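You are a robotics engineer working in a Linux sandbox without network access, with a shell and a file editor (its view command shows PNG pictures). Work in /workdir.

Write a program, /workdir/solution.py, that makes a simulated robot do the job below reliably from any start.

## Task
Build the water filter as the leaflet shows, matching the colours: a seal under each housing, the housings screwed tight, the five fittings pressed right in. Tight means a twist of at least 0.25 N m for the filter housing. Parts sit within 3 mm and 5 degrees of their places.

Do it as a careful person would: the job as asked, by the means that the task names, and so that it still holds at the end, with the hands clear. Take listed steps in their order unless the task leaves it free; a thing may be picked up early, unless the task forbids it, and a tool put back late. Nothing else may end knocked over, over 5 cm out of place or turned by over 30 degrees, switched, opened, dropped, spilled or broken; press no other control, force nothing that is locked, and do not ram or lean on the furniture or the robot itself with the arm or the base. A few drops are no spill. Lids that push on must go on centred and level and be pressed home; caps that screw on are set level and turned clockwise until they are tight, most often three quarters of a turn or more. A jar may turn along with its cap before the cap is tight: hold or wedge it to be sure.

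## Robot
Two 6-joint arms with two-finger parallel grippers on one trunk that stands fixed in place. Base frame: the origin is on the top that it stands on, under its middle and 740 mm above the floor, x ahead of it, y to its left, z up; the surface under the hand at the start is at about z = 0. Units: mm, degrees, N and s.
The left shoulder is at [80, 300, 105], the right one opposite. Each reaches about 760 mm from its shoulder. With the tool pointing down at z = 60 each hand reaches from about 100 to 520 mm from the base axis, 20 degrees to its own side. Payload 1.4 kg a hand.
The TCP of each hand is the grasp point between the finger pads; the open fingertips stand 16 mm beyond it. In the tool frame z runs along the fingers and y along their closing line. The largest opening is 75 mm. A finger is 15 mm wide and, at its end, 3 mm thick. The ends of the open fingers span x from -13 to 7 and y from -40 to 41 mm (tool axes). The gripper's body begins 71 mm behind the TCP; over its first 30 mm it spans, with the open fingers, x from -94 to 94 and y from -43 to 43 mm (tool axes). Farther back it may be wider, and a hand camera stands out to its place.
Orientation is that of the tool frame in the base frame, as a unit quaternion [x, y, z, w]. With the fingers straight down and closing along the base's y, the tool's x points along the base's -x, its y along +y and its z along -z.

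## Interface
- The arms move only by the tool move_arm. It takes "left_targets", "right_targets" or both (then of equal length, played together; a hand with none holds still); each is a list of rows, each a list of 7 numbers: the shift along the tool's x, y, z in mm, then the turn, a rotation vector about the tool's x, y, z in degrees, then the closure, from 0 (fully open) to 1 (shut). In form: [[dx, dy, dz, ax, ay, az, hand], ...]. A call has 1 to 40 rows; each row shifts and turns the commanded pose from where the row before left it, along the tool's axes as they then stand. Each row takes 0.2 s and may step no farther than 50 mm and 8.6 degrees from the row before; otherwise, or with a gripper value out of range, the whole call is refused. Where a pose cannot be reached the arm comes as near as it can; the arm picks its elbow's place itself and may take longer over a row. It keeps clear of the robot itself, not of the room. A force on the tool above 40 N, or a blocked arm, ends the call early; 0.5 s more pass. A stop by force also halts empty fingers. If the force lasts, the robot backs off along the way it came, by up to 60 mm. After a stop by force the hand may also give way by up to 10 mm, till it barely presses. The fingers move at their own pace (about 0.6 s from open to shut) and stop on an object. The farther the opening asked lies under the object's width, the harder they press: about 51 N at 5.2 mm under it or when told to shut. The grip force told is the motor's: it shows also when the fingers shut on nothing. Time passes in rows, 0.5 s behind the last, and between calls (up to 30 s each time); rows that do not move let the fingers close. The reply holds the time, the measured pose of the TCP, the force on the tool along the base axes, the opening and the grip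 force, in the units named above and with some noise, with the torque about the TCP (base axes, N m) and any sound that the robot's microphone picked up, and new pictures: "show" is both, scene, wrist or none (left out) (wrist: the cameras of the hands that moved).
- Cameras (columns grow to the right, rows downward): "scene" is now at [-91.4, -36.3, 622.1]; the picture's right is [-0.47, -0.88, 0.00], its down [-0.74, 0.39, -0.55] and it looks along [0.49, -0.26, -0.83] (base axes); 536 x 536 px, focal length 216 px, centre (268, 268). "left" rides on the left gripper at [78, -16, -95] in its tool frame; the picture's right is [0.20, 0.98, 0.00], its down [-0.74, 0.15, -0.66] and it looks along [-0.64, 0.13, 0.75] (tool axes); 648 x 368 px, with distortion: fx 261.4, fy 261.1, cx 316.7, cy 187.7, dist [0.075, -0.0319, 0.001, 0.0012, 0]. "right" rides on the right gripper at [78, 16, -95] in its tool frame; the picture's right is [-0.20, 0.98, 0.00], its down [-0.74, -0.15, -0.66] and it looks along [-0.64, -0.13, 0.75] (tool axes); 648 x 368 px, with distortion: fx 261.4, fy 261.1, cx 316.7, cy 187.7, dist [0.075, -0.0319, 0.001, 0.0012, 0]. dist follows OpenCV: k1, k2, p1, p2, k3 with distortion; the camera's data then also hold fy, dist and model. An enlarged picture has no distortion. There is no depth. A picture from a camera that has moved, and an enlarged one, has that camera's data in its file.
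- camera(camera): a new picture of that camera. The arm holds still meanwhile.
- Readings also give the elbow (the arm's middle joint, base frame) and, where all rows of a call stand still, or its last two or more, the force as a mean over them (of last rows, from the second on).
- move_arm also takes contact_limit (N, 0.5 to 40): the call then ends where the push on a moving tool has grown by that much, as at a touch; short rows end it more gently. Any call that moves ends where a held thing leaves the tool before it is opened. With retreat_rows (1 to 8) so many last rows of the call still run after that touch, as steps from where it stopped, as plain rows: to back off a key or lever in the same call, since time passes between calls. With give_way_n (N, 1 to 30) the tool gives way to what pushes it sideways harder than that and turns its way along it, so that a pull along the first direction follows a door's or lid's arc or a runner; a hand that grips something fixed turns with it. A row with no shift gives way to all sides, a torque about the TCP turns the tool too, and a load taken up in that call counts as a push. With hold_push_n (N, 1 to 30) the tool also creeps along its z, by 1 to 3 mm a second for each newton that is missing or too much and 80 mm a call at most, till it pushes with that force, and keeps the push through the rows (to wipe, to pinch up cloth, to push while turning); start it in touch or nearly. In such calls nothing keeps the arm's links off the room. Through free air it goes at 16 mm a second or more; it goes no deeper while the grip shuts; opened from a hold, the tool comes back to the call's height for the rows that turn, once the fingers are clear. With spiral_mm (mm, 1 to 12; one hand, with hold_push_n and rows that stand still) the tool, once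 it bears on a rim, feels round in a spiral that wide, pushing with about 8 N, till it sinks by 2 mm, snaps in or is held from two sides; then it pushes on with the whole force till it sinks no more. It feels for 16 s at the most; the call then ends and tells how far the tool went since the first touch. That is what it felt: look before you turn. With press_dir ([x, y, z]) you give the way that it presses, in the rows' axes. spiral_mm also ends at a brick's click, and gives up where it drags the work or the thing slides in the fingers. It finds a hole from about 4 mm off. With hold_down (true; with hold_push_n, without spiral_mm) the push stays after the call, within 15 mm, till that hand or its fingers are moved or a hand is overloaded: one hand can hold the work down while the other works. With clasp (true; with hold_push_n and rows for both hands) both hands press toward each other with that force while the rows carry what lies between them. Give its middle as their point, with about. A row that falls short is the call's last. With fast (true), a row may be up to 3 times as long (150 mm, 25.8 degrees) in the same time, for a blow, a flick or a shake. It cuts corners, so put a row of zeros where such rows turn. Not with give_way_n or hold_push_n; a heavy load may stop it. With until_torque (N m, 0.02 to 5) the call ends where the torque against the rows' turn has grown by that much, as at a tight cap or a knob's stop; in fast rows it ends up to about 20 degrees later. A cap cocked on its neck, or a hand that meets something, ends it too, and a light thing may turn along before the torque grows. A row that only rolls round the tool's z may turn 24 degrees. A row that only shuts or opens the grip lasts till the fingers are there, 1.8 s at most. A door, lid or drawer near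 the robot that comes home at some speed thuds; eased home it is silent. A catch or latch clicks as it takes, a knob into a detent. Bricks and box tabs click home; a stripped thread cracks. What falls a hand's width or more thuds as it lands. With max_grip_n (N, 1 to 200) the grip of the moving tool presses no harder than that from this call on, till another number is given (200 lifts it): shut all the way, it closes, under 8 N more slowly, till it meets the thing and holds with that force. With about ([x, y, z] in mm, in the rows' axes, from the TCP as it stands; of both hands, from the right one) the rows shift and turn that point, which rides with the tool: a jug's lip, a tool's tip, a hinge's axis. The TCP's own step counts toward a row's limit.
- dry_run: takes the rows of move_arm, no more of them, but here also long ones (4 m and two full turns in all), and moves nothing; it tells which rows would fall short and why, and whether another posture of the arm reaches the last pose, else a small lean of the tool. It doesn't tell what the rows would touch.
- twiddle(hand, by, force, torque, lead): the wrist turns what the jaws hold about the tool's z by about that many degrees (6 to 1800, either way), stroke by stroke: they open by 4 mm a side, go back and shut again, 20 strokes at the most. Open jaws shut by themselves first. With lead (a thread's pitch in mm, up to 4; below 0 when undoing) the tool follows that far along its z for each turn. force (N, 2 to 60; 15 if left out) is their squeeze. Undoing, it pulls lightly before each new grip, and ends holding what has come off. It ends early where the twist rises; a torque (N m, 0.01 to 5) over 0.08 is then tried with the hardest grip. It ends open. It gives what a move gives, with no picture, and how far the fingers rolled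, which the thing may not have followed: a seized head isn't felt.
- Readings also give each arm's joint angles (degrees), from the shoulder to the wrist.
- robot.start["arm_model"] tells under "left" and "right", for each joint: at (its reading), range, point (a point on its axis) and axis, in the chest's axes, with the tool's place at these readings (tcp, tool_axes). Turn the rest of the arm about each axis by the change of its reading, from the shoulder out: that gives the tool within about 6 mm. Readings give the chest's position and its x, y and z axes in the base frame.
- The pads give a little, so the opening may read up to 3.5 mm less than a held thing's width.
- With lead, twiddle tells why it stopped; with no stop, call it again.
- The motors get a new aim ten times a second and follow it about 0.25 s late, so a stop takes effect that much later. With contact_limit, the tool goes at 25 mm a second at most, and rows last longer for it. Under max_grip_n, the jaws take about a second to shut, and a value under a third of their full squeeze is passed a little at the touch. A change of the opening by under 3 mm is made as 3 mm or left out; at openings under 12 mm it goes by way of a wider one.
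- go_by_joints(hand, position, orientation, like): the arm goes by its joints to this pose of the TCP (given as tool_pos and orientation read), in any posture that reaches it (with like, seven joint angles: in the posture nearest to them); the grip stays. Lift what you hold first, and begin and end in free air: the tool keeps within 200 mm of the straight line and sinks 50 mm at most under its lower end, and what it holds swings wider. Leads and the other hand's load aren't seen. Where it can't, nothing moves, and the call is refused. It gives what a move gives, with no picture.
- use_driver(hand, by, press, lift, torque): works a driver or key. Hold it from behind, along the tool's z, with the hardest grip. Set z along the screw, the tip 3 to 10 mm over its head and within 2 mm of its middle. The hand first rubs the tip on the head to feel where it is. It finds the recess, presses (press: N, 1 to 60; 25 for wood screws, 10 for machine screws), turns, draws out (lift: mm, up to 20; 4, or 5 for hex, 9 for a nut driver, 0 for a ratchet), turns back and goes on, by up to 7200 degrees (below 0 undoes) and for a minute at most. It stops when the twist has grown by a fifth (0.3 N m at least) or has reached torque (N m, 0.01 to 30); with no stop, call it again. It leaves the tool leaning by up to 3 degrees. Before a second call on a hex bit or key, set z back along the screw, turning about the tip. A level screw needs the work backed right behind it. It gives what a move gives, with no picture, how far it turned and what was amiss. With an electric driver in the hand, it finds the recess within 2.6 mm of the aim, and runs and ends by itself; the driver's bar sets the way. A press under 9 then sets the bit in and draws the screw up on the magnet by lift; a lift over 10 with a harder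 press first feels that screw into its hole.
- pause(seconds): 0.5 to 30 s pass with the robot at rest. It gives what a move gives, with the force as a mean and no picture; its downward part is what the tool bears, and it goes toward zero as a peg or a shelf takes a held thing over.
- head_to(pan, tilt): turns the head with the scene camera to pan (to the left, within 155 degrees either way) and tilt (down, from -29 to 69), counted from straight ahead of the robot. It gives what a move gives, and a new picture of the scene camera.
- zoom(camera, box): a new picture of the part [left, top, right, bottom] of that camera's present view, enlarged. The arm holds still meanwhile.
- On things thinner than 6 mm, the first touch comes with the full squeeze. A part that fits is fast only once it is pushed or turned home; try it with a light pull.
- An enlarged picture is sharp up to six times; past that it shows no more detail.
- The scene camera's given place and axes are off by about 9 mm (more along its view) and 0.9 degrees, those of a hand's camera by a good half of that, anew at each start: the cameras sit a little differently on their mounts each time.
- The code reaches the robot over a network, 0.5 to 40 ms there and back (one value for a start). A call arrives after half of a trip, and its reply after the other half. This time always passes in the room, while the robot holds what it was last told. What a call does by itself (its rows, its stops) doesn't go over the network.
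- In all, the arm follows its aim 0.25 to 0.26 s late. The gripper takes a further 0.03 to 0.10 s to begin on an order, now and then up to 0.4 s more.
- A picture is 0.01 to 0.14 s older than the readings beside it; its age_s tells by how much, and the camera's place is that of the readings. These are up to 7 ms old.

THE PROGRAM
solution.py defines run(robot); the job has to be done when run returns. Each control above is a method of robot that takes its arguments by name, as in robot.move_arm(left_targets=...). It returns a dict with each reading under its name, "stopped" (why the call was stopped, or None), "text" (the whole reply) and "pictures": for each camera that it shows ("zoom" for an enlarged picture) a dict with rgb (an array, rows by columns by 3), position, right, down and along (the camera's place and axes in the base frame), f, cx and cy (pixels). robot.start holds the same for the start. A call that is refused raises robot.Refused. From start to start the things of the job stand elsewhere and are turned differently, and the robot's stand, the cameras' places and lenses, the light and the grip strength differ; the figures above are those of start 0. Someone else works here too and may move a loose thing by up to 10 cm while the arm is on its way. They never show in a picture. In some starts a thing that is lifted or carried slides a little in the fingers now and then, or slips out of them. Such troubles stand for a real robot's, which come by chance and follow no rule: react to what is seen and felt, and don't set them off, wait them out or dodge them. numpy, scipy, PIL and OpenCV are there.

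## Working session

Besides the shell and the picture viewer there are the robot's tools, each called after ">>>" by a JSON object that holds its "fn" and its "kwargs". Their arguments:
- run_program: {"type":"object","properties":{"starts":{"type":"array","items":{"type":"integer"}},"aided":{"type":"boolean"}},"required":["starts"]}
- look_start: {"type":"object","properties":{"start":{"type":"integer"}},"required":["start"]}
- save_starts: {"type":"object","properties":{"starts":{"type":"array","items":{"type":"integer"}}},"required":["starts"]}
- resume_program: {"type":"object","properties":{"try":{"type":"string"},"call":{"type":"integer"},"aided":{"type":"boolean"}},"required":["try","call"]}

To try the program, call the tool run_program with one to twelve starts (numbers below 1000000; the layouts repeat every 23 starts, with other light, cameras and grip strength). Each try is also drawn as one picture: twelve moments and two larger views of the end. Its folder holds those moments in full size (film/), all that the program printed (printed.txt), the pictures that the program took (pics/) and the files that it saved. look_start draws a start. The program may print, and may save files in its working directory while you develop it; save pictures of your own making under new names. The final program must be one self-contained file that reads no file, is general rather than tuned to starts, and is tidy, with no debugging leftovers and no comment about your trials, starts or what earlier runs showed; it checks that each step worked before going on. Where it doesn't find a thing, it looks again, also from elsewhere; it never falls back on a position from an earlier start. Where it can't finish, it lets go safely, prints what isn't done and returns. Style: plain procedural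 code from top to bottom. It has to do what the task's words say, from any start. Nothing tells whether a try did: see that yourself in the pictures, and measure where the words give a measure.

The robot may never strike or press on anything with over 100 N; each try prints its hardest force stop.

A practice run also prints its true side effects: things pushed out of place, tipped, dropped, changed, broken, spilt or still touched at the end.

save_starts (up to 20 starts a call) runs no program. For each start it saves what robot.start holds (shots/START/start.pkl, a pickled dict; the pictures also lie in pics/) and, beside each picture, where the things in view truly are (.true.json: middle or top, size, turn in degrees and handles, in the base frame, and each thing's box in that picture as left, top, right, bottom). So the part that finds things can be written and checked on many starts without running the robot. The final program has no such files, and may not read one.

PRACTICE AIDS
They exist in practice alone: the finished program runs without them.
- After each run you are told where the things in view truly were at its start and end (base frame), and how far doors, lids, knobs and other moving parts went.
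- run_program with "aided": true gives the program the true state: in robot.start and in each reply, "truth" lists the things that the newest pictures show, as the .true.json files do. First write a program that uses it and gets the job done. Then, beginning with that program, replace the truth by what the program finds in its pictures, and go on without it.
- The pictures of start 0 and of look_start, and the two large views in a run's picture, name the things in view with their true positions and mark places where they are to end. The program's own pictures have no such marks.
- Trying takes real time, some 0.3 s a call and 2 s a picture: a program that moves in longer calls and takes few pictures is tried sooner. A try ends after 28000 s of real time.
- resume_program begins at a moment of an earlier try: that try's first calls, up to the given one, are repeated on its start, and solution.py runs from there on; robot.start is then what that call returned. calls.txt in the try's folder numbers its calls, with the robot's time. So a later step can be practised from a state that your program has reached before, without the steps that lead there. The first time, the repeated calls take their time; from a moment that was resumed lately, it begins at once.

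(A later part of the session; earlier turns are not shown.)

```bash
cd /workdir && cat src/c_vision.py src/d_body.py
```

```text
# ---------------------------------------------------------------- pictures

def camera_pose(raw):
    pose = shift(*raw['position'])
    pose[:3, :3] = Rotation.from_matrix(np.c_[raw['right'], raw['down'], raw['along']]).as_matrix()
    return pose


def picture(raw):
    """An undistorted picture with a colour label for each pixel; 'known' marks what has been accounted for."""
    rgb, f, centre = raw['rgb'], raw['f'], np.array([raw['cx'], raw['cy']]) - .5
    if 'dist' in raw:
        lens, ideal = (np.array([[f, 0, centre[0]], [0, fy, centre[1]], [0, 0, 1]]) for fy in (raw['fy'], f))
        maps = cv2.initUndistortRectifyMap(lens, np.array(raw['dist'], float), None, ideal, rgb.shape[1::-1], cv2.CV_32FC1)
        rgb = cv2.remap(rgb, *maps, cv2.INTER_CUBIC, borderMode=cv2.BORDER_REPLICATE)
    image = cv2.GaussianBlur(rgb.astype('f'), (0, 0), .7)
    log = np.log(cv2.GaussianBlur(image, (0, 0), .7) + 4)
    tint = np.dstack([log[..., 0] - log[..., 1], log[..., 2] - log[..., 1], log.max(2)])
    some, table = tint[::4, ::4].reshape(-1, 3), np.array([-.28, .11, 4.7], 'f')
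    for _ in range(3):
        like = (size(some[:, :2] - table[:2]) < .1) & (some[:, 2] > 4.1)
        if like.mean() > .06:
            table = (np.median(some[like], 0) * 3 + [-.28, .11, 4.7]).astype('f') / 4
    u, v, light = cv2.split(tint - table)
    label, best = np.zeros(u.shape, np.uint8), np.full(u.shape, np.inf, 'f')
    for k, (u0, v0, dark, bright) in enumerate(TINTS.values()):
        miss = (u - u0) ** 2 + (v - v0) ** 2 + (light - np.clip(light, dark, bright)) ** 2
        label[miss < best] = k
        best = np.minimum(best, miss)
    return dict(image=image, label=label, f=f, centre=centre, pose=camera_pose(raw), screens=[], known=np.zeros_like(label))


def pixel(p, points):
    return points[..., :2] / np.maximum(points[..., 2:], 1) * p['f'] + p['centre']


def labels(p, uv, layer='label'):
    flat = uv.reshape(len(uv), -1, 2).astype('f')
    return cv2.remap(p[layer], flat, None, cv2.INTER_NEAREST).reshape(uv.shape[:-1])


def in_view(p, uv, border=4):
    return ((uv > border) & (uv < np.array(p['label'].shape[::-1]) - 1 - border)).all(-1)


def on_plane(p, uv, z):
    """Where the rays through the pixels uv come down to the height z."""
    ray = np.concatenate([(uv - p['centre']) / p['f'], np.ones(uv.shape[:-1] + (1,))], -1) @ p['pose'][:3, :3].T
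    return p['pose'][:3, 3] + ray * (z - p['pose'][2, 3]) / np.minimum(ray[..., 2:], -1e-3)


def screen(p, faces):
    """Those of the faces, given in the camera's frame, that can hide something: their planes and boxes."""
    normal = np.cross(faces[:, 2] - faces[:, 0], faces[:, 3] - faces[:, 1])
    level = (normal * faces[:, 0]).sum(1)
    front = (level < 0) & (faces[..., 2].max(1) > 1)
    faces, uv = faces[front], pixel(p, faces[front])
    sides = np.cross(faces, np.roll(faces, -1, 1))
    return np.concatenate([normal[front, None], sides], 1), level[front], uv.min(1), uv.max(1)


def hidden(p, points, screens):
    """Which points, given in the camera's frame, lie behind one of the screens."""
    behind, uv, nearer = np.zeros(len(points), bool), pixel(p, points), points - .4 * unit(points)
    for planes, level, low, high in screens:
        near = (low < uv.max(0, initial=0)).all(1) & (high > uv.min(0, initial=9999)).all(1)
        if near.any():
            reach = (planes[near].reshape(-1, 3) @ nearer.T).reshape(near.sum(), 5, -1)
            behind |= ((reach[:, 0] < level[near, None]) & (reach[:, 1:].max(1) <= 0)).any(0)
    return behind


def outline(m, T, p, count=220):
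    """Points on the visible edges of mesh m at pose T in the camera's frame, with their outward normals."""
    facing = ((inv(T)[:3, 3] - m['faces'][:, 0]) * m['normal']).sum(1) > 0
    one, other = facing[m['one']], facing[m['other']]
    edge = np.nonzero((one != other) | (one & m['crease']))[0]
    a, b = apply(T, m['start'][edge]), apply(T, m['end'][edge])
    along = pixel(p, b) - pixel(p, a)
    ends = np.r_[0, np.cumsum(size(along) * (a[:, 2] > 15) * (b[:, 2] > 15) * in_view(p, pixel(p, (a + b) / 2), -300))]
    step = np.clip(ends[-1] / count, 2.5, 9 if count > 100 else 99)
    marks = np.arange(step / 2, ends[-1], step)
    k = np.searchsorted(ends, marks) - 1
    edge, points = edge[k], a[k] + ((marks - ends[k]) / (ends[k + 1] - ends[k]))[:, None] * (b - a)[k]
    normal = unit(along[k])[:, ::-1] * [-1, 1] * np.where(one[edge], 1, -1)[:, None]
    own = ~hidden(p, points, [screen(p, apply(T, m['faces'][facing]))])
    seen = own & in_view(p, pixel(p, points)) & ~hidden(p, points, p['screens'] if count > 100 else [])
    edge = edge[seen]
    return dict(points=apply(inv(T), points[seen]), normal=normal[seen], rim=(one != other)[edge], step=step,
                colour=m['colour'][np.where(one, m['one'], m['other'])[edge]], share=seen.sum() / max(own.sum(), 1))


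def find_edges(p, uv, c, reach):
    """For each point of an outline: the offset to the likeliest edge across it, and how sure that is."""
    h = max(.5, reach / 14)
    s = np.arange(-reach - 2 * h, reach + 2.1 * h, h)
    line = (uv[:, None] + c['normal'][:, None] * s[:, None]).astype('f')
    aside = (c['normal'][:, None, ::-1] * [1, -1]).astype('f')
    values = sum(cv2.remap(p['image'], line + k * aside, None, cv2.INTER_LINEAR, borderMode=cv2.BORDER_REPLICATE) for k in (-1, 0, 1))
    slope = size(values[:, 2:] - values[:, :-2]) / (6 * h)
    depth = c['normal'][:, None] * max(2, reach / 5)
    inside, outside = (MATCH[c['colour'][:, None], labels(p, line[:, 2:-2] + k * depth)] for k in (-1, 1))
    fit = (.12 + .88 * inside) * (1 - .4 * outside * c['rim'][:, None])
    peak = (slope[:, 1:-1] >= slope[:, :-2]) & (slope[:, 1:-1] > slope[:, 2:])
    best = (np.sqrt(slope[:, 1:-1]) * peak * fit * np.exp(-(s[2:-2] / reach) ** 2)).argmax(1)
    row = np.arange(len(best))
    before, at, after = (slope[row, best + k] for k in range(3))
    offset = s[best + 2] + h * np.clip(.5 * (before - after) / np.minimum(before - 2 * at + after, -1e-6), -1, 1)
    return offset, np.clip((at - 1.2) / 4, 0, 1) * peak[row, best] * (.2 + .8 * inside[row, best])


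def belief(T, centre, spread, spins=False):
    """Information on a thing's own twist, from spreads (mm, degrees) along the axes that T is given in."""
    R = T[:3, :3]
    A = np.block([[R, R @ np.cross(np.eye(3), centre).T], [np.zeros((3, 3)), R]])
    A[:, 5] *= not spins
    A /= (np.array(spread) * [1, 1, 1, DEG, DEG, DEG])[:, None]
    return A.T @ A


def track(m, T, p, reaches, prior=np.zeros((6, 6)), believed=None):
    """Fits mesh m to the picture's edges, from pose T in the camera's frame; reaches are search widths in mm.

    Returns the pose, the share of the outline that was found, and the information on the pose.
    """
    believed, score, info = T if believed is None else believed, 0., np.zeros((6, 6))
    for reach in reaches:
        c = outline(m, T, p)
        if len(c['points']) < 12:
            return T, 0., np.zeros((6, 6))
        points, normal = c['points'], c['normal']
        at = apply(T, points)
        scale = p['f'] / np.median(at[:, 2])
        offset, sure = find_edges(p, pixel(p, at), c, max(reach * scale, 2))
        target = (pixel(p, at) * normal).sum(1) + offset
        slack = max(.7, .3 * scale, reach * scale / 4)
        for _ in range(4):
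            at = apply(T, points)
            miss = target - (pixel(p, at) * normal).sum(1)
            pull = np.c_[normal, -(normal * at[:, :2]).sum(1) / at[:, 2]] * p['f'] / at[:, 2:] @ T[:3, :3]
            J = np.c_[pull, np.cross(points, pull)]
            weight = sure / (1 + (miss / slack) ** 2) ** 2
            JW = J.T * weight * min(1, c['step'] / 4) / (1 + (.3 * scale) ** 2)
            info = JW @ J
            damping = np.diag([.02] * 3 + [100] * 3)
            T = T @ twist(np.linalg.solve(info + prior + damping, JW @ miss - prior @ untwist(inv(believed) @ T)))
        score = np.average(sure * np.exp(-(miss / slack / 1.5) ** 2), weights=1 + c['rim'])
    return T, score * min(1, .4 + 1.2 * c['share']), info


def settle(kind, T, p, reaches, spread=(50, 50, .5, 1, 1, 90)):
    """Fits a thing that rests near the pose T; poses are in the base frame."""
    m, view = SHAPES[kind], inv(p['pose'])
    T, score, _ = track(m, view @ T, p, reaches, belief(T, m['centre'], spread, m['round']))
    return score, p['pose'] @ T


def patches(m, key, p, near, within):
    """Groups of pixels where a thing's anchor may be, going by its colour."""
    mask = (MATCH[key] == 1).astype(np.uint8)[p['label']] > p['known']
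    mask = cv2.morphologyEx(mask.astype(np.uint8), cv2.MORPH_OPEN, np.ones((3, 3), np.uint8))
    _, groups, stats, middles = cv2.connectedComponentsWithStats(mask)
    spots = on_plane(p, middles, m['anchor'][2] / 2)
    scales = p['f'] / np.maximum(apply(inv(p['pose']), spots)[:, 2], 30)
    areas = stats[1:, 4] / scales[1:] ** 2
    for k in np.nonzero((areas > m['least']) & (areas < 30 * m['reach'] ** 2))[0] + 1:
        v, u = np.nonzero(groups[stats[k, 1]:, stats[k, 0]:][:stats[k, 3], :stats[k, 2]] == k)
        area = np.zeros(stats[k, 3:1:-1], np.uint8)
        cv2.fillConvexPoly(area, cv2.convexHull(np.c_[u, v].astype(np.int32)), 1)
        step = max(1, int(m['grain'] * scales[k] * .8))
        uv = np.argwhere(area[::step, ::step])[:, ::-1] * step + stats[k, :2]
        uv = uv[size(on_plane(p, uv, m['anchor'][2] / 2)[:, :2] - near[:2]) < within + m['anchor'][2] / 2]
        for piece in np.array_split(uv, 1 + len(uv) // 800)[:4]:
            if len(piece):
                yield piece


def detect(kind, p, near, within, floor=0, tries=8, loose=.5):
    """Likely poses of a thing in a picture, with their scores, the best first."""
    m, view, guesses = SHAPES[kind], inv(p['pose']), []
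    for uv in [uv for key in m['keys'] for uv in patches(m, key, p, near, within)]:
        for rest in raised(np.array(m['rests']), floor):
            steps = 1 if m['round'] and abs(rest[2, 2]) > .99 else int(np.clip(m['reach'] * 3 / m['grain'], 18, 72))
            spots = on_plane(p, uv, apply(rest, m['anchor'])[2])
            middle = spots.mean(0)
            moves = ((spots - middle) @ view[:3, :3].T)[:, None]
            for yaw in np.arange(steps) * 2 * np.pi / steps:
                T = turn(2, yaw) @ rest
                T = shift(*middle - apply(T, m['anchor'])) @ T
                c = outline(m, view @ T, p, 70)
                if c['rim'].sum() > 10:
                    at = (apply(view @ T, c['points']) + moves).astype('f')
                    edge, depth = pixel(p, at), c['normal'] * m['grain'] * .7 * p['f'] / at[0, 0, 2]
                    inside, outside = (MATCH[c['colour'], labels(p, edge + k * depth)] for k in (-1, 1))
                    fit = np.maximum(inside * (1 - .7 * outside * c['rim']), .4 * labels(p, edge - depth, 'known')).mean(1)
                    guesses.append((fit.max(), shift(*spots[fit.argmax()] - middle) @ T))
    found, tried = [], []
    for fit, T in sorted(guesses, key=lambda g: -g[0]):
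        if fit < .25 or len(tried) >= tries:
            break
        close = [S for S in tried if size(apply(S, m['centre']) - apply(T, m['centre'])) < m['reach'] * .6]
        if len(close) < 4 and all(size(untwist(inv(S) @ T)[3:]) > 25 * DEG for S in close):
            tried.append(T)
            found.append(settle(kind, T, p, m['grain'] * np.array([2.2, 1.5, 1, .6, .3]), (50, 50, loose, loose, loose, 90)))
    return sorted(found, key=lambda g: -g[0])


# ---------------------------------------------------------------- the robot's body and what it must keep off

# The finger along the tool's z: where its sloping edge lies and how thick it is.
FINGER_Z = np.array([-62, -50, -40, -20, 0, 16.])
FINGER_BACK = np.array([-94, -92, -62, -38, -20, -7.5])
FINGER_THICK = np.array([27, 27, 22, 14, 8, 3.])


def finger_balls():
    balls = []
    for z in (14.5, 10, 4, -3, -11, -20, -31, -43, -53):
        r, back = np.interp(z, FINGER_Z, FINGER_THICK) / 2, np.interp(z, FINGER_Z, FINGER_BACK)
        count = int(np.ceil((7 - back - 2 * r) / max(1.7 * r, 6))) + 1
        balls += [(x, r, z, r) for x in np.linspace(back + r, 7 - r, count)]
    return np.array(balls)


FINGER = finger_balls()
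PALM = np.array([(x, y, -73, 13) for x in (-83, -57, -30, -4) for y in (-32, 0, 32)]
                + [(-44, 0, z, 32) for z in (-105, -135, -166)]
                + [(-75, 0, -92, 19), (10, 5, -103, 8), (35, 9, -101, 8), (58, 13, -99, 8), (83, 17, -99, 18)])
ARM = [(1, (0, 0, z), 38) for z in (0, 55, 105, 155, 205)] + [(1, (0, 0, 264), 52), (2, (35, 0, 45), 52)] \
    + [(2, (x, 0, 60), 35) for x in (95, 145, 195)] + [(2, (245, 0, 60), 44), (3, (35, 0, 45), 36), (3, (74, 0, 60), 42)]
FIXTURES = [can(30, 0, 450, turn(1, -17 * DEG)), can(56, 0, 14), can(42, 0, 50)] + [
    solid for y in (-300, 300) for solid in (box((24, y - 100, 0), (96, y + 100, 8)), can(44, 0, 70, shift(60, y, 0)))]


def hand_balls(hand, opening):
    """Balls (x, y, z, radius) that fill the hand, in the tool's frame; the fingers come first."""
    finger = FINGER + [0, opening / 2, 0, 0]
    return np.r_[finger, finger * [1, -1, 1, 1], PALM * [1, SIDE[hand], 1, 1]]


def body_balls(hand, q, balls):
    """Centres and radii of the given balls on the tool and of the arm's balls, for a stack of postures."""
    F = frames(hand, q)
    arm = np.stack([F[link][..., :3, :] @ (*centre, 1) for link, centre, _ in ARM], -2)
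    tool = balls[:, :3] @ np.swapaxes(F[6][..., :3, :3], -1, -2) + F[6][..., None, :3, 3]
    return np.concatenate([tool, arm], -2), np.r_[balls[:, 3], [r for _, _, r in ARM]]


def hand_faces(opening):
    """The hand as its own camera sees it, a little oversize, in the tool's frame."""
    faces = [block((-94, -50, -84), (11, 50, -61), 'black')[0]]
    for side in (1, -1):
        rings = np.array([[(9, -.8, z), (9, t + 2.5, z), (x - 2, t + 2.5, z), (x - 2, -.8, z), (9, -.8, z)]
                          for z, x, t in zip(FINGER_Z + [0, 0, 0, 0, 0, 3], FINGER_BACK, FINGER_THICK)])
        rings = np.r_[rings, 0 * rings[:1] + rings[-1].mean(0)] + [0, opening / 2, 0]
        faces.append(quads(rings * [1, side, 1], 'black')[0][:, ::side])
    return np.concatenate(faces)


def distance(solid, points):
    T, half = solid
    local = (points - T[:3, 3]) @ T[:3, :3]
    if len(half) == 1:
        return size(local) - half[0]
    if len(half) == 2:
        local = np.stack([size(local[..., :2]), local[..., 2]], -1)
    over = abs(local) - half
    return size(np.maximum(over, 0)) + np.minimum(over.max(-1), 0)


def solids_of(kind, T):
    return [(T @ S, half) for S, half in SHAPES[kind]['solids']]


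def cover(p, centres, radii, mask):
    """Marks in mask where balls lie in the picture."""
    ring = np.array([(np.cos(a), np.sin(a)) for a in np.arange(12) * np.pi / 6])
    for centre, r in zip(apply(inv(p['pose']), centres), radii):
        if centre[2] > r + 20:
            across = unit(np.cross(centre, (0, 1, 0)))
            rim = centre + 1.04 * r * ring @ np.array([across, np.cross(unit(centre), across)])
            cv2.fillConvexPoly(mask, np.clip(pixel(p, rim), -9000, 9000).astype(np.int32), 1)


def cover_solids(p, solids, margin, mask):
    a = np.arange(16) * np.pi / 8
    for T, half in solids:
        h = half + margin
        foot = h[0] * np.c_[np.cos(a), np.sin(a)] if len(h) == 2 else h[:2] * [(1, 1), (1, -1), (-1, 1), (-1, -1)]
        corners = apply(inv(p['pose']) @ T, [(x, y, z) for x, y in foot for z in (-h[-1], h[-1])])
        if corners[:, 2].min() > 20:
            cv2.fillConvexPoly(mask, cv2.convexHull(np.clip(pixel(p, corners), -9000, 9000).astype(np.int32)), 1)
```

```bash
cd /workdir && cat src/e_paths.py src/f_motion.py
```

```text
# ---------------------------------------------------------------- keeping clear

CELL = 4.
CELLS = np.stack(np.meshgrid(np.arange(-100, 800, CELL), np.arange(-900, 800, CELL), 0, indexing='ij'), -1)[:, :, 0]
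SWEEP = np.array([400, 400, 350, 250, 200, 130])  # how far the hand goes for each radian of a joint
ROOMY = 26


def other_hand(hand):
    return 'left' if hand == 'right' else 'right'


def obstacles(hand, but=()):
    """The solids that this arm must keep off: the fixtures, the things on the table and the other, parked arm."""
    other = other_hand(hand)
    centres, radii = body_balls(other, PARK, np.r_[hand_balls(other, 75)[-len(PALM):], [(-15, 0, -25, 55)]])
    return (FIXTURES + solids_of('base', now.base) + [(shift(*c), np.array([r])) for c, r in zip(centres, radii)]
            + [solid for thing in now.things if thing.pose is not None and not any(thing is it for it in but)
               for solid in solids_of(thing.kind, thing.pose)])


def gaps(centres, radii, solids):
    """The gap from each ball to the room and the solids; gaps over ROOMY are not told apart."""
    points, r = centres.reshape(-1, 3), np.resize(radii, centres.shape[:-1]).ravel()
    x, y, z = points.T.copy()
    gap = np.minimum(y - now.wall, ROOMY + r)
    for top, lean, field in now.fields:
        i = np.clip((x - lean * z - CELLS[0, 0, 0]) / CELL + .5, 0, field.shape[0] - 1).astype(int)
        j = np.clip((y - CELLS[0, 0, 1]) / CELL + .5, 0, field.shape[1] - 1).astype(int)
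        gap = np.minimum(gap, np.sqrt(field[i, j] ** 2 + np.maximum(z - top, 0) ** 2))
    gap -= r
    low, high = (points - r[:, None]).min(0) - ROOMY, (points + r[:, None]).max(0) + ROOMY
    for T, half in solids:
        extent = abs(T[:3, :3]) @ half[[0, -2 % len(half), -1]]
        if (T[:3, 3] + extent > low).all() and (T[:3, 3] - extent < high).all():
            near = np.nonzero(abs(z - T[2, 3]) - r < extent[2] + ROOMY)[0]
            for k, along in enumerate((x, y)):
                near = near[abs(along[near] - T[k, 3]) - r[near] < extent[k] + ROOMY]
            gap[near] = np.minimum(gap[near], distance((T, half), points[near]) - r[near])
    return gap.reshape(centres.shape[:-1])


def clearance(hand, q, balls, solids):
    """Three columns, for each posture: the gap at the fingertips, the gap elsewhere and the height above the table."""
    centres, radii = body_balls(hand, q, balls)
    own = np.nonzero((balls[:, 2] < -60) | (np.arange(len(balls)) % 6 == 0))[0]
    shoulder = slice(len(balls), len(balls) + 5)
    apart = size(centres[:, own, None] - centres[:, None, shoulder]) - radii[own, None] - radii[shoulder]
    keep = np.r_[:len(balls), len(balls) + 2:len(radii)]
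    gap, tips = gaps(centres[:, keep], radii[keep], solids), np.r_[balls[:, 2] > -25, np.zeros(len(ARM) - 2, bool)]
    return np.c_[gap[:, tips].min(1), np.minimum(gap[:, ~tips].min(1), apart.min((1, 2))), (centres[..., 2] - radii).min(1)]


def between(a, b, step):
    return a + (b - a) * np.linspace(0, 1, 2 + int(size((b - a) * SWEEP) / step))[1:, None]


def way_out(hand, q, balls, solids):
    """Short steps that lead from the posture q back and up, out of a narrow place."""
    path, gap = [q], clearance(hand, q[None], balls, solids)[0, :2].min()
    while gap < ROOMY - 1 and len(path) < 9:
        here = forward(hand, path[-1])
        poses = raised(here, RNG.uniform(0, 9, 80)) @ twist(RNG.normal([0, 0, -5, 0, 0, 0], [4, 3, 5, .015, .04, .015], (80, 6)))
        steps, room = inverse(hand, poses)
        found = clearance(hand, steps, balls, solids).min(1)
        gain = found + (poses[:, :3, 3] - here[:3, 3]) @ (UP - here[:3, 2]) / 8 + np.minimum(room, 8 * DEG) / DEG
        gain[(room < DEG) | (found < gap - 1)] = -np.inf
        if np.isinf(gain.max()):
            break
        path.append(steps[gain.argmax()])
        gap = found[gain.argmax()]
    return path


def route(hand, start, goal, balls, solids):
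    """Postures that lead from start to goal, high and well clear except near the two ends; None if there is no way."""
    leaving, arriving = way_out(hand, start, balls, solids), way_out(hand, goal, balls, solids)
    ends = start, goal = np.array([leaving[-1], arriving[-1]])
    at_ends = clearance(hand, ends, balls, solids)
    for wanted, slope in (((25, 25, 115), (.12, .12, .35)), ((18, 18, 50), (.06, .06, .15)), ((8, 10, 20), (.02, .02, .05))):
        def free(q):
            away = size((q[:, None] - ends) * SWEEP)[..., None]
            need = np.minimum(wanted, (at_ends - 2 + away * slope).min(1))
            reachable = inverse(hand, forward(hand, q))
            return ((clearance(hand, q, balls, solids) >= need).all(1) & (size(reachable[0] - q) < .01)
                    & (reachable[1] > np.minimum(3 * DEG, away.min((1, 2)) / 2000)))

        share = np.clip(RNG.uniform(-.6, 1.6, (260, 1)), 0, 1)
        nodes, lift = start + share * (goal - start), RNG.random((260, 1))
        nodes += lift * ((PARK - nodes) * [0, 1, 1, 1, .3, 0] + RNG.normal(0, .3, nodes.shape) * RNG.random((260, 1)))
        nodes = np.r_[ends, nodes[free(nodes)]]
        lengths, checked = size((nodes[:, None] - nodes) * SWEEP) + 25, set()
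        for _ in range(120):
            cost, before = dijkstra(lengths, indices=1, return_predecessors=True)
            if np.isinf(cost[0]):
                break
            chain = [0]
            while chain[-1] != 1:
                chain.append(before[chain[-1]])
            for a, b in zip(chain, chain[1:]):
                if (a, b) not in checked and not free(between(nodes[a], nodes[b], 14)).all():
                    lengths[a, b] = lengths[b, a] = 0
                    break
                checked.add((a, b))
            else:
                return np.array(leaving[1:] + list(nodes[chain[1:-1]]) + arriving[::-1])
    return None


def viewpoints(hand, spot, near, far, steep, gap):
    """Postures from which the hand's camera sees a spot from above, between two distances, with a gap all round."""
    count = 6000
    around, tilt = RNG.uniform(0, 2 * np.pi, count), np.arccos(RNG.uniform(np.cos(steep), 1, count))
    camera = (shift(*spot) @ turn(2, around) @ turn(1, np.pi - tilt) @ shift(0, 0, -RNG.uniform(near, far, count))
              @ turn(2, RNG.uniform(0, 2 * np.pi, count)) @ turn(0, RNG.uniform(-.25, -.08, count)))
    q, room = inverse(hand, camera @ inv(now.arms[hand].eye))
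    q = q[room > 8 * DEG][:400]
    if len(q):
        balls = carried(hand) + [0, 0, 0, max(gap - 20, 0)]
        q = q[clearance(hand, q, balls, obstacles(hand)).min(1) > min(gap, 20)]
    return q


# ---------------------------------------------------------------- moving the soft arms

FRICTION = np.radians([.3, .6, .5, .65, .45, .4])  # how far each joint stays behind its aim
STIFFNESS = np.array([80, 80, 80, 10, 10, 10.])  # N m for each radian
# How the true joints differ from their readings: offset, bending under load and play; then the camera's own error.
MODEL = np.r_[np.zeros(6), np.radians([0, .06, .08, .45, .7, .7, -.1, -.05, 0, 0, -.04, -.04]), np.zeros(6)]
MODEL_SPREAD = np.r_[np.radians([2] * 6 + [.01, .08, .1, .3, .3, .4] + [.08] * 6), 3, 3, 3, np.radians([.4] * 3)]


def pose_of(reply, hand):
    T = shift(*reply[hand + '_tool_pos'])
    T[:3, :3] = Rotation.from_quat(reply[hand + '_orientation']).as_matrix()
    return T


def misreading(hand, q, way, model):
    return model[..., :6] + model[..., 6:12] * gravity_load(hand, q) + model[..., 12:18] * way


def take_readings(reply):
    for hand, arm in now.arms.items():
        if hand + '_tool_pos' in reply:
            read = inverse(hand, pose_of(reply, hand))[0]
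            arm.went = np.where(abs(read - arm.read) > .2 * DEG, arm.way, arm.went)
            arm.read, arm.q = read, read + misreading(hand, read, arm.went, arm.model)
            arm.tool, arm.opening = forward(hand, arm.q), reply[hand + '_opening']
            arm.force, arm.torque = np.array(reply[hand + '_ft_force']), np.array(reply[hand + '_wrist_torque'])


def order(name, **args):
    reply = getattr(now.robot, name)(**args)
    now.log.append((name, args, {k: v for k, v in reply.items() if k != 'pictures'}))  #dbg
    take_readings(reply)
    return reply


def wake(robot):
    now.robot, now.arms, now.things, now.hints, now.fields, now.wall = robot, {}, [], [], [], -900
    now.log, now.notes = [], []  #dbg
    for hand in SIDE:
        T = pose_of(robot.start, hand)
        pictures = robot.start['pictures']
        raw = pictures[hand] if hand in pictures else robot.camera(camera=hand)['pictures'][hand]
        q, eye = inverse(hand, T)[0], inv(T) @ camera_pose(raw)
        now.arms[hand] = SimpleNamespace(read=q, aim=q, sag=np.zeros(6), way=np.zeros(6), went=np.zeros(6), closure=0.,
                                         model=MODEL, told_eye=eye, eye=eye, held=None, in_hand=None, lost=False)
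    take_readings(robot.start)


def rows_for(hand, aims, pace):
    """Rows that take the commanded pose through the aims, about pace mm at a time, starting and ending gently."""
    fine = [now.arms[hand].aim]
    for aim in aims:
        fine += list(between(fine[-1], aim, pace))
    fine = np.array(fine)
    steps = np.unique(np.r_[np.arange(len(fine)), np.array([.35, len(fine) - 1.35])[:2 * (pace > 15)]])
    poses = forward(hand, np.stack([np.interp(steps, np.arange(len(fine)), joint) for joint in fine.T], -1))
    rows = []
    for a, b in zip(poses, poses[1:]):
        step = untwist(inv(a) @ b)
        count = int(max(size(step[:3]) / 48, size(step[3:]) / (8.3 * DEG))) + 1
        for k in range(count):
            rows.append([*step[:3] @ twist(step * k / count)[:3, :3] / count, *step[3:] / DEG / count])
    return rows


def send(hand, rows, **options):
    """Plays rows and gives the reply. After a stop the commanded pose is no longer known and is taken from the readings."""
    arm = now.arms[hand]
    for k in range(0, len(rows), 40):
        reply = order('move_arm', **{hand + '_targets': [[*map(float, row), arm.closure] for row in rows[k:k + 40]]}, **options)
        if reply['stopped'] or 'out of reach' in reply['text']:
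            print('STOP', len(now.log), reply['stopped'], reply['text'][-400:-150] if not reply['stopped'] else '', arm.force, (arm.aim - arm.read) / DEG)  #dbg
            arm.aim, arm.lost = arm.read, True
            require('until_torque' in options, f"the {hand} arm was stopped: {reply['stopped'] or 'out of reach'}")
            break
    return reply


def resync(hand):
    """Gives the arm, in free air, a commanded pose that is known exactly."""
    arm = now.arms[hand]
    T = forward(hand, arm.read)
    try:
        order('go_by_joints', hand=hand, position=T[:3, 3].tolist(), orientation=Rotation.from_matrix(T[:3, :3]).as_quat().tolist())
    except now.robot.Refused:
        return
    arm.aim, arm.sag, arm.lost = inverse(hand, T)[0], np.zeros(6), False


def drive(hand, postures, pace=40, press=0, still=1, **options):
    """Takes the true arm through the postures, with its sag and friction allowed for, pushing down with press newtons."""
    arm, aims = now.arms[hand], []
    point = (0, 0, 16) if arm.held is None else arm.in_hand[:3, 3]
    for before, q, force in zip([arm.q, *postures], postures, np.broadcast_to(press, len(postures))):
        arm.way = np.where(abs(q - before) > .12 * DEG, np.sign(q - before), arm.way)
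        push = -force * jacobian(hand, q, apply(forward(hand, q), point))[:, 2] / STIFFNESS
        aim = q - misreading(hand, q, arm.way, arm.model) + arm.sag + FRICTION * arm.way + push
        aims.append(np.clip(aim, LOW - DEG, HIGH + DEG))
    rows = rows_for(hand, aims, pace) + [[0] * 6] * still
    arm.aim = aims[-1]
    return send(hand, rows, **options)


def learn_sag(hand, q, gain):
    """Adds what the arm is short of q to its allowance for sag; False where it is held up by something."""
    arm = now.arms[hand]
    free = size(arm.tool[:3, 3] - forward(hand, q)[:3, 3]) < 9 and size(arm.force) < 9
    if free:
        arm.sag = np.clip(arm.sag + gain * (q - arm.q), -1.2 * DEG, 1.2 * DEG)
    return free


def pinpoint(hand, goal, onward, point, tolerance):
    """Brings a point of the tool closely to its place, with each joint last moving as it will on the way onward."""
    arm = now.arms[hand]
    q, further = inverse(hand, np.array([goal, onward]))[0]
    way = np.where(abs(further - q) > .15 * DEG, np.sign(further - q), np.where(arm.way, arm.way, 1))
    run_up = q - way * np.radians([.8, .8, .8, 1.2, 1.2, 1.2]) - (further - q) * 6 / size(onward[:3, 3] - goal[:3, 3])
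    for _ in range(4):
        drive(hand, [run_up, (run_up + q) / 2, q], 9, still=2)
        miss = size((apply(arm.tool, point) - apply(goal, point)) * [1, 1, .4])
        if not learn_sag(hand, q, .7) or miss < tolerance:
            break


def line(hand, goal):
    """The postures along a straight move of the tool."""
    start = now.arms[hand].tool
    move = untwist(inv(start) @ goal)
    count = int(max(size(move[:3]), size(move[3:]) * 200) / 6) + 1
    q, room = inverse(hand, start @ twist(np.linspace(0, 1, count + 1)[1:, None] * move))
    require(room.min() > -4 * DEG, 'a place is out of reach')
    return q


def carried(hand):
    """The balls of the hand as it is now, with points on what it holds."""
    arm = now.arms[hand]
    balls = hand_balls(hand, max(arm.opening, 75 * (1 - arm.closure)))
    if arm.held is None:
        return balls
    points = apply(arm.in_hand, SHAPES[arm.held.kind]['dots'])
    return np.r_[balls, np.c_[points, np.ones(len(points))]]


def grip(hand, opening, force=200):
    now.arms[hand].closure = float(np.clip(1 - opening / 75, 0, 1))
    send(hand, [[0] * 6], max_grip_n=force)


def withdraw(hand):
    """Goes gently back and up till the hand is in free air."""
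    arm = now.arms[hand]
    path = way_out(hand, arm.q, carried(hand), obstacles(hand))
    if len(path) > 1:
        drive(hand, path[1:], 12)
    if arm.lost:
        resync(hand)


def travel(hand, goal, opening=None):
    """Goes to a posture round all obstacles, with the other arm parked; the fingers change their opening once they are clear."""
    arm = now.arms[hand]
    if goal is not PARK:
        park(other_hand(hand))
    reopen = opening is not None and abs(opening - 75 * (1 - arm.closure)) > 2
    if arm.lost or reopen:
        withdraw(hand)
    if reopen:
        grip(hand, opening)
    arm.sag = arm.sag / 2
    path = route(hand, arm.q, goal, carried(hand), obstacles(hand))
    require(path is not None, 'there is no clear way')
    drive(hand, path)


def park(hand):
    if size(now.arms[hand].q - PARK) > .15:
        travel(hand, PARK)


def look(hand):
    """A picture from the hand's camera, with the fingers entered as hiding what lies behind them."""
    arm = now.arms[hand]
    raw = order('camera', camera=hand)['pictures'][hand]
    p = picture(raw)
    p['pose'] = arm.tool @ arm.eye
    faces = apply(inv(arm.eye), hand_faces(arm.opening))
    p['screens'].append(screen(p, faces))
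    for uv in pixel(p, faces[faces[..., 2].min(1) > 5]):
        cv2.fillConvexPoly(p['known'], np.round(uv).astype(np.int32), 1)
    p['known'] &= p['label'] == COLOURS.index('black')
    now.notes.append(('look', hand, len(now.log), p['pose'], arm.eye, arm.opening, arm.held and arm.held.kind, arm.in_hand, dict(raw, rgb=0)))  #dbg
    return p
```

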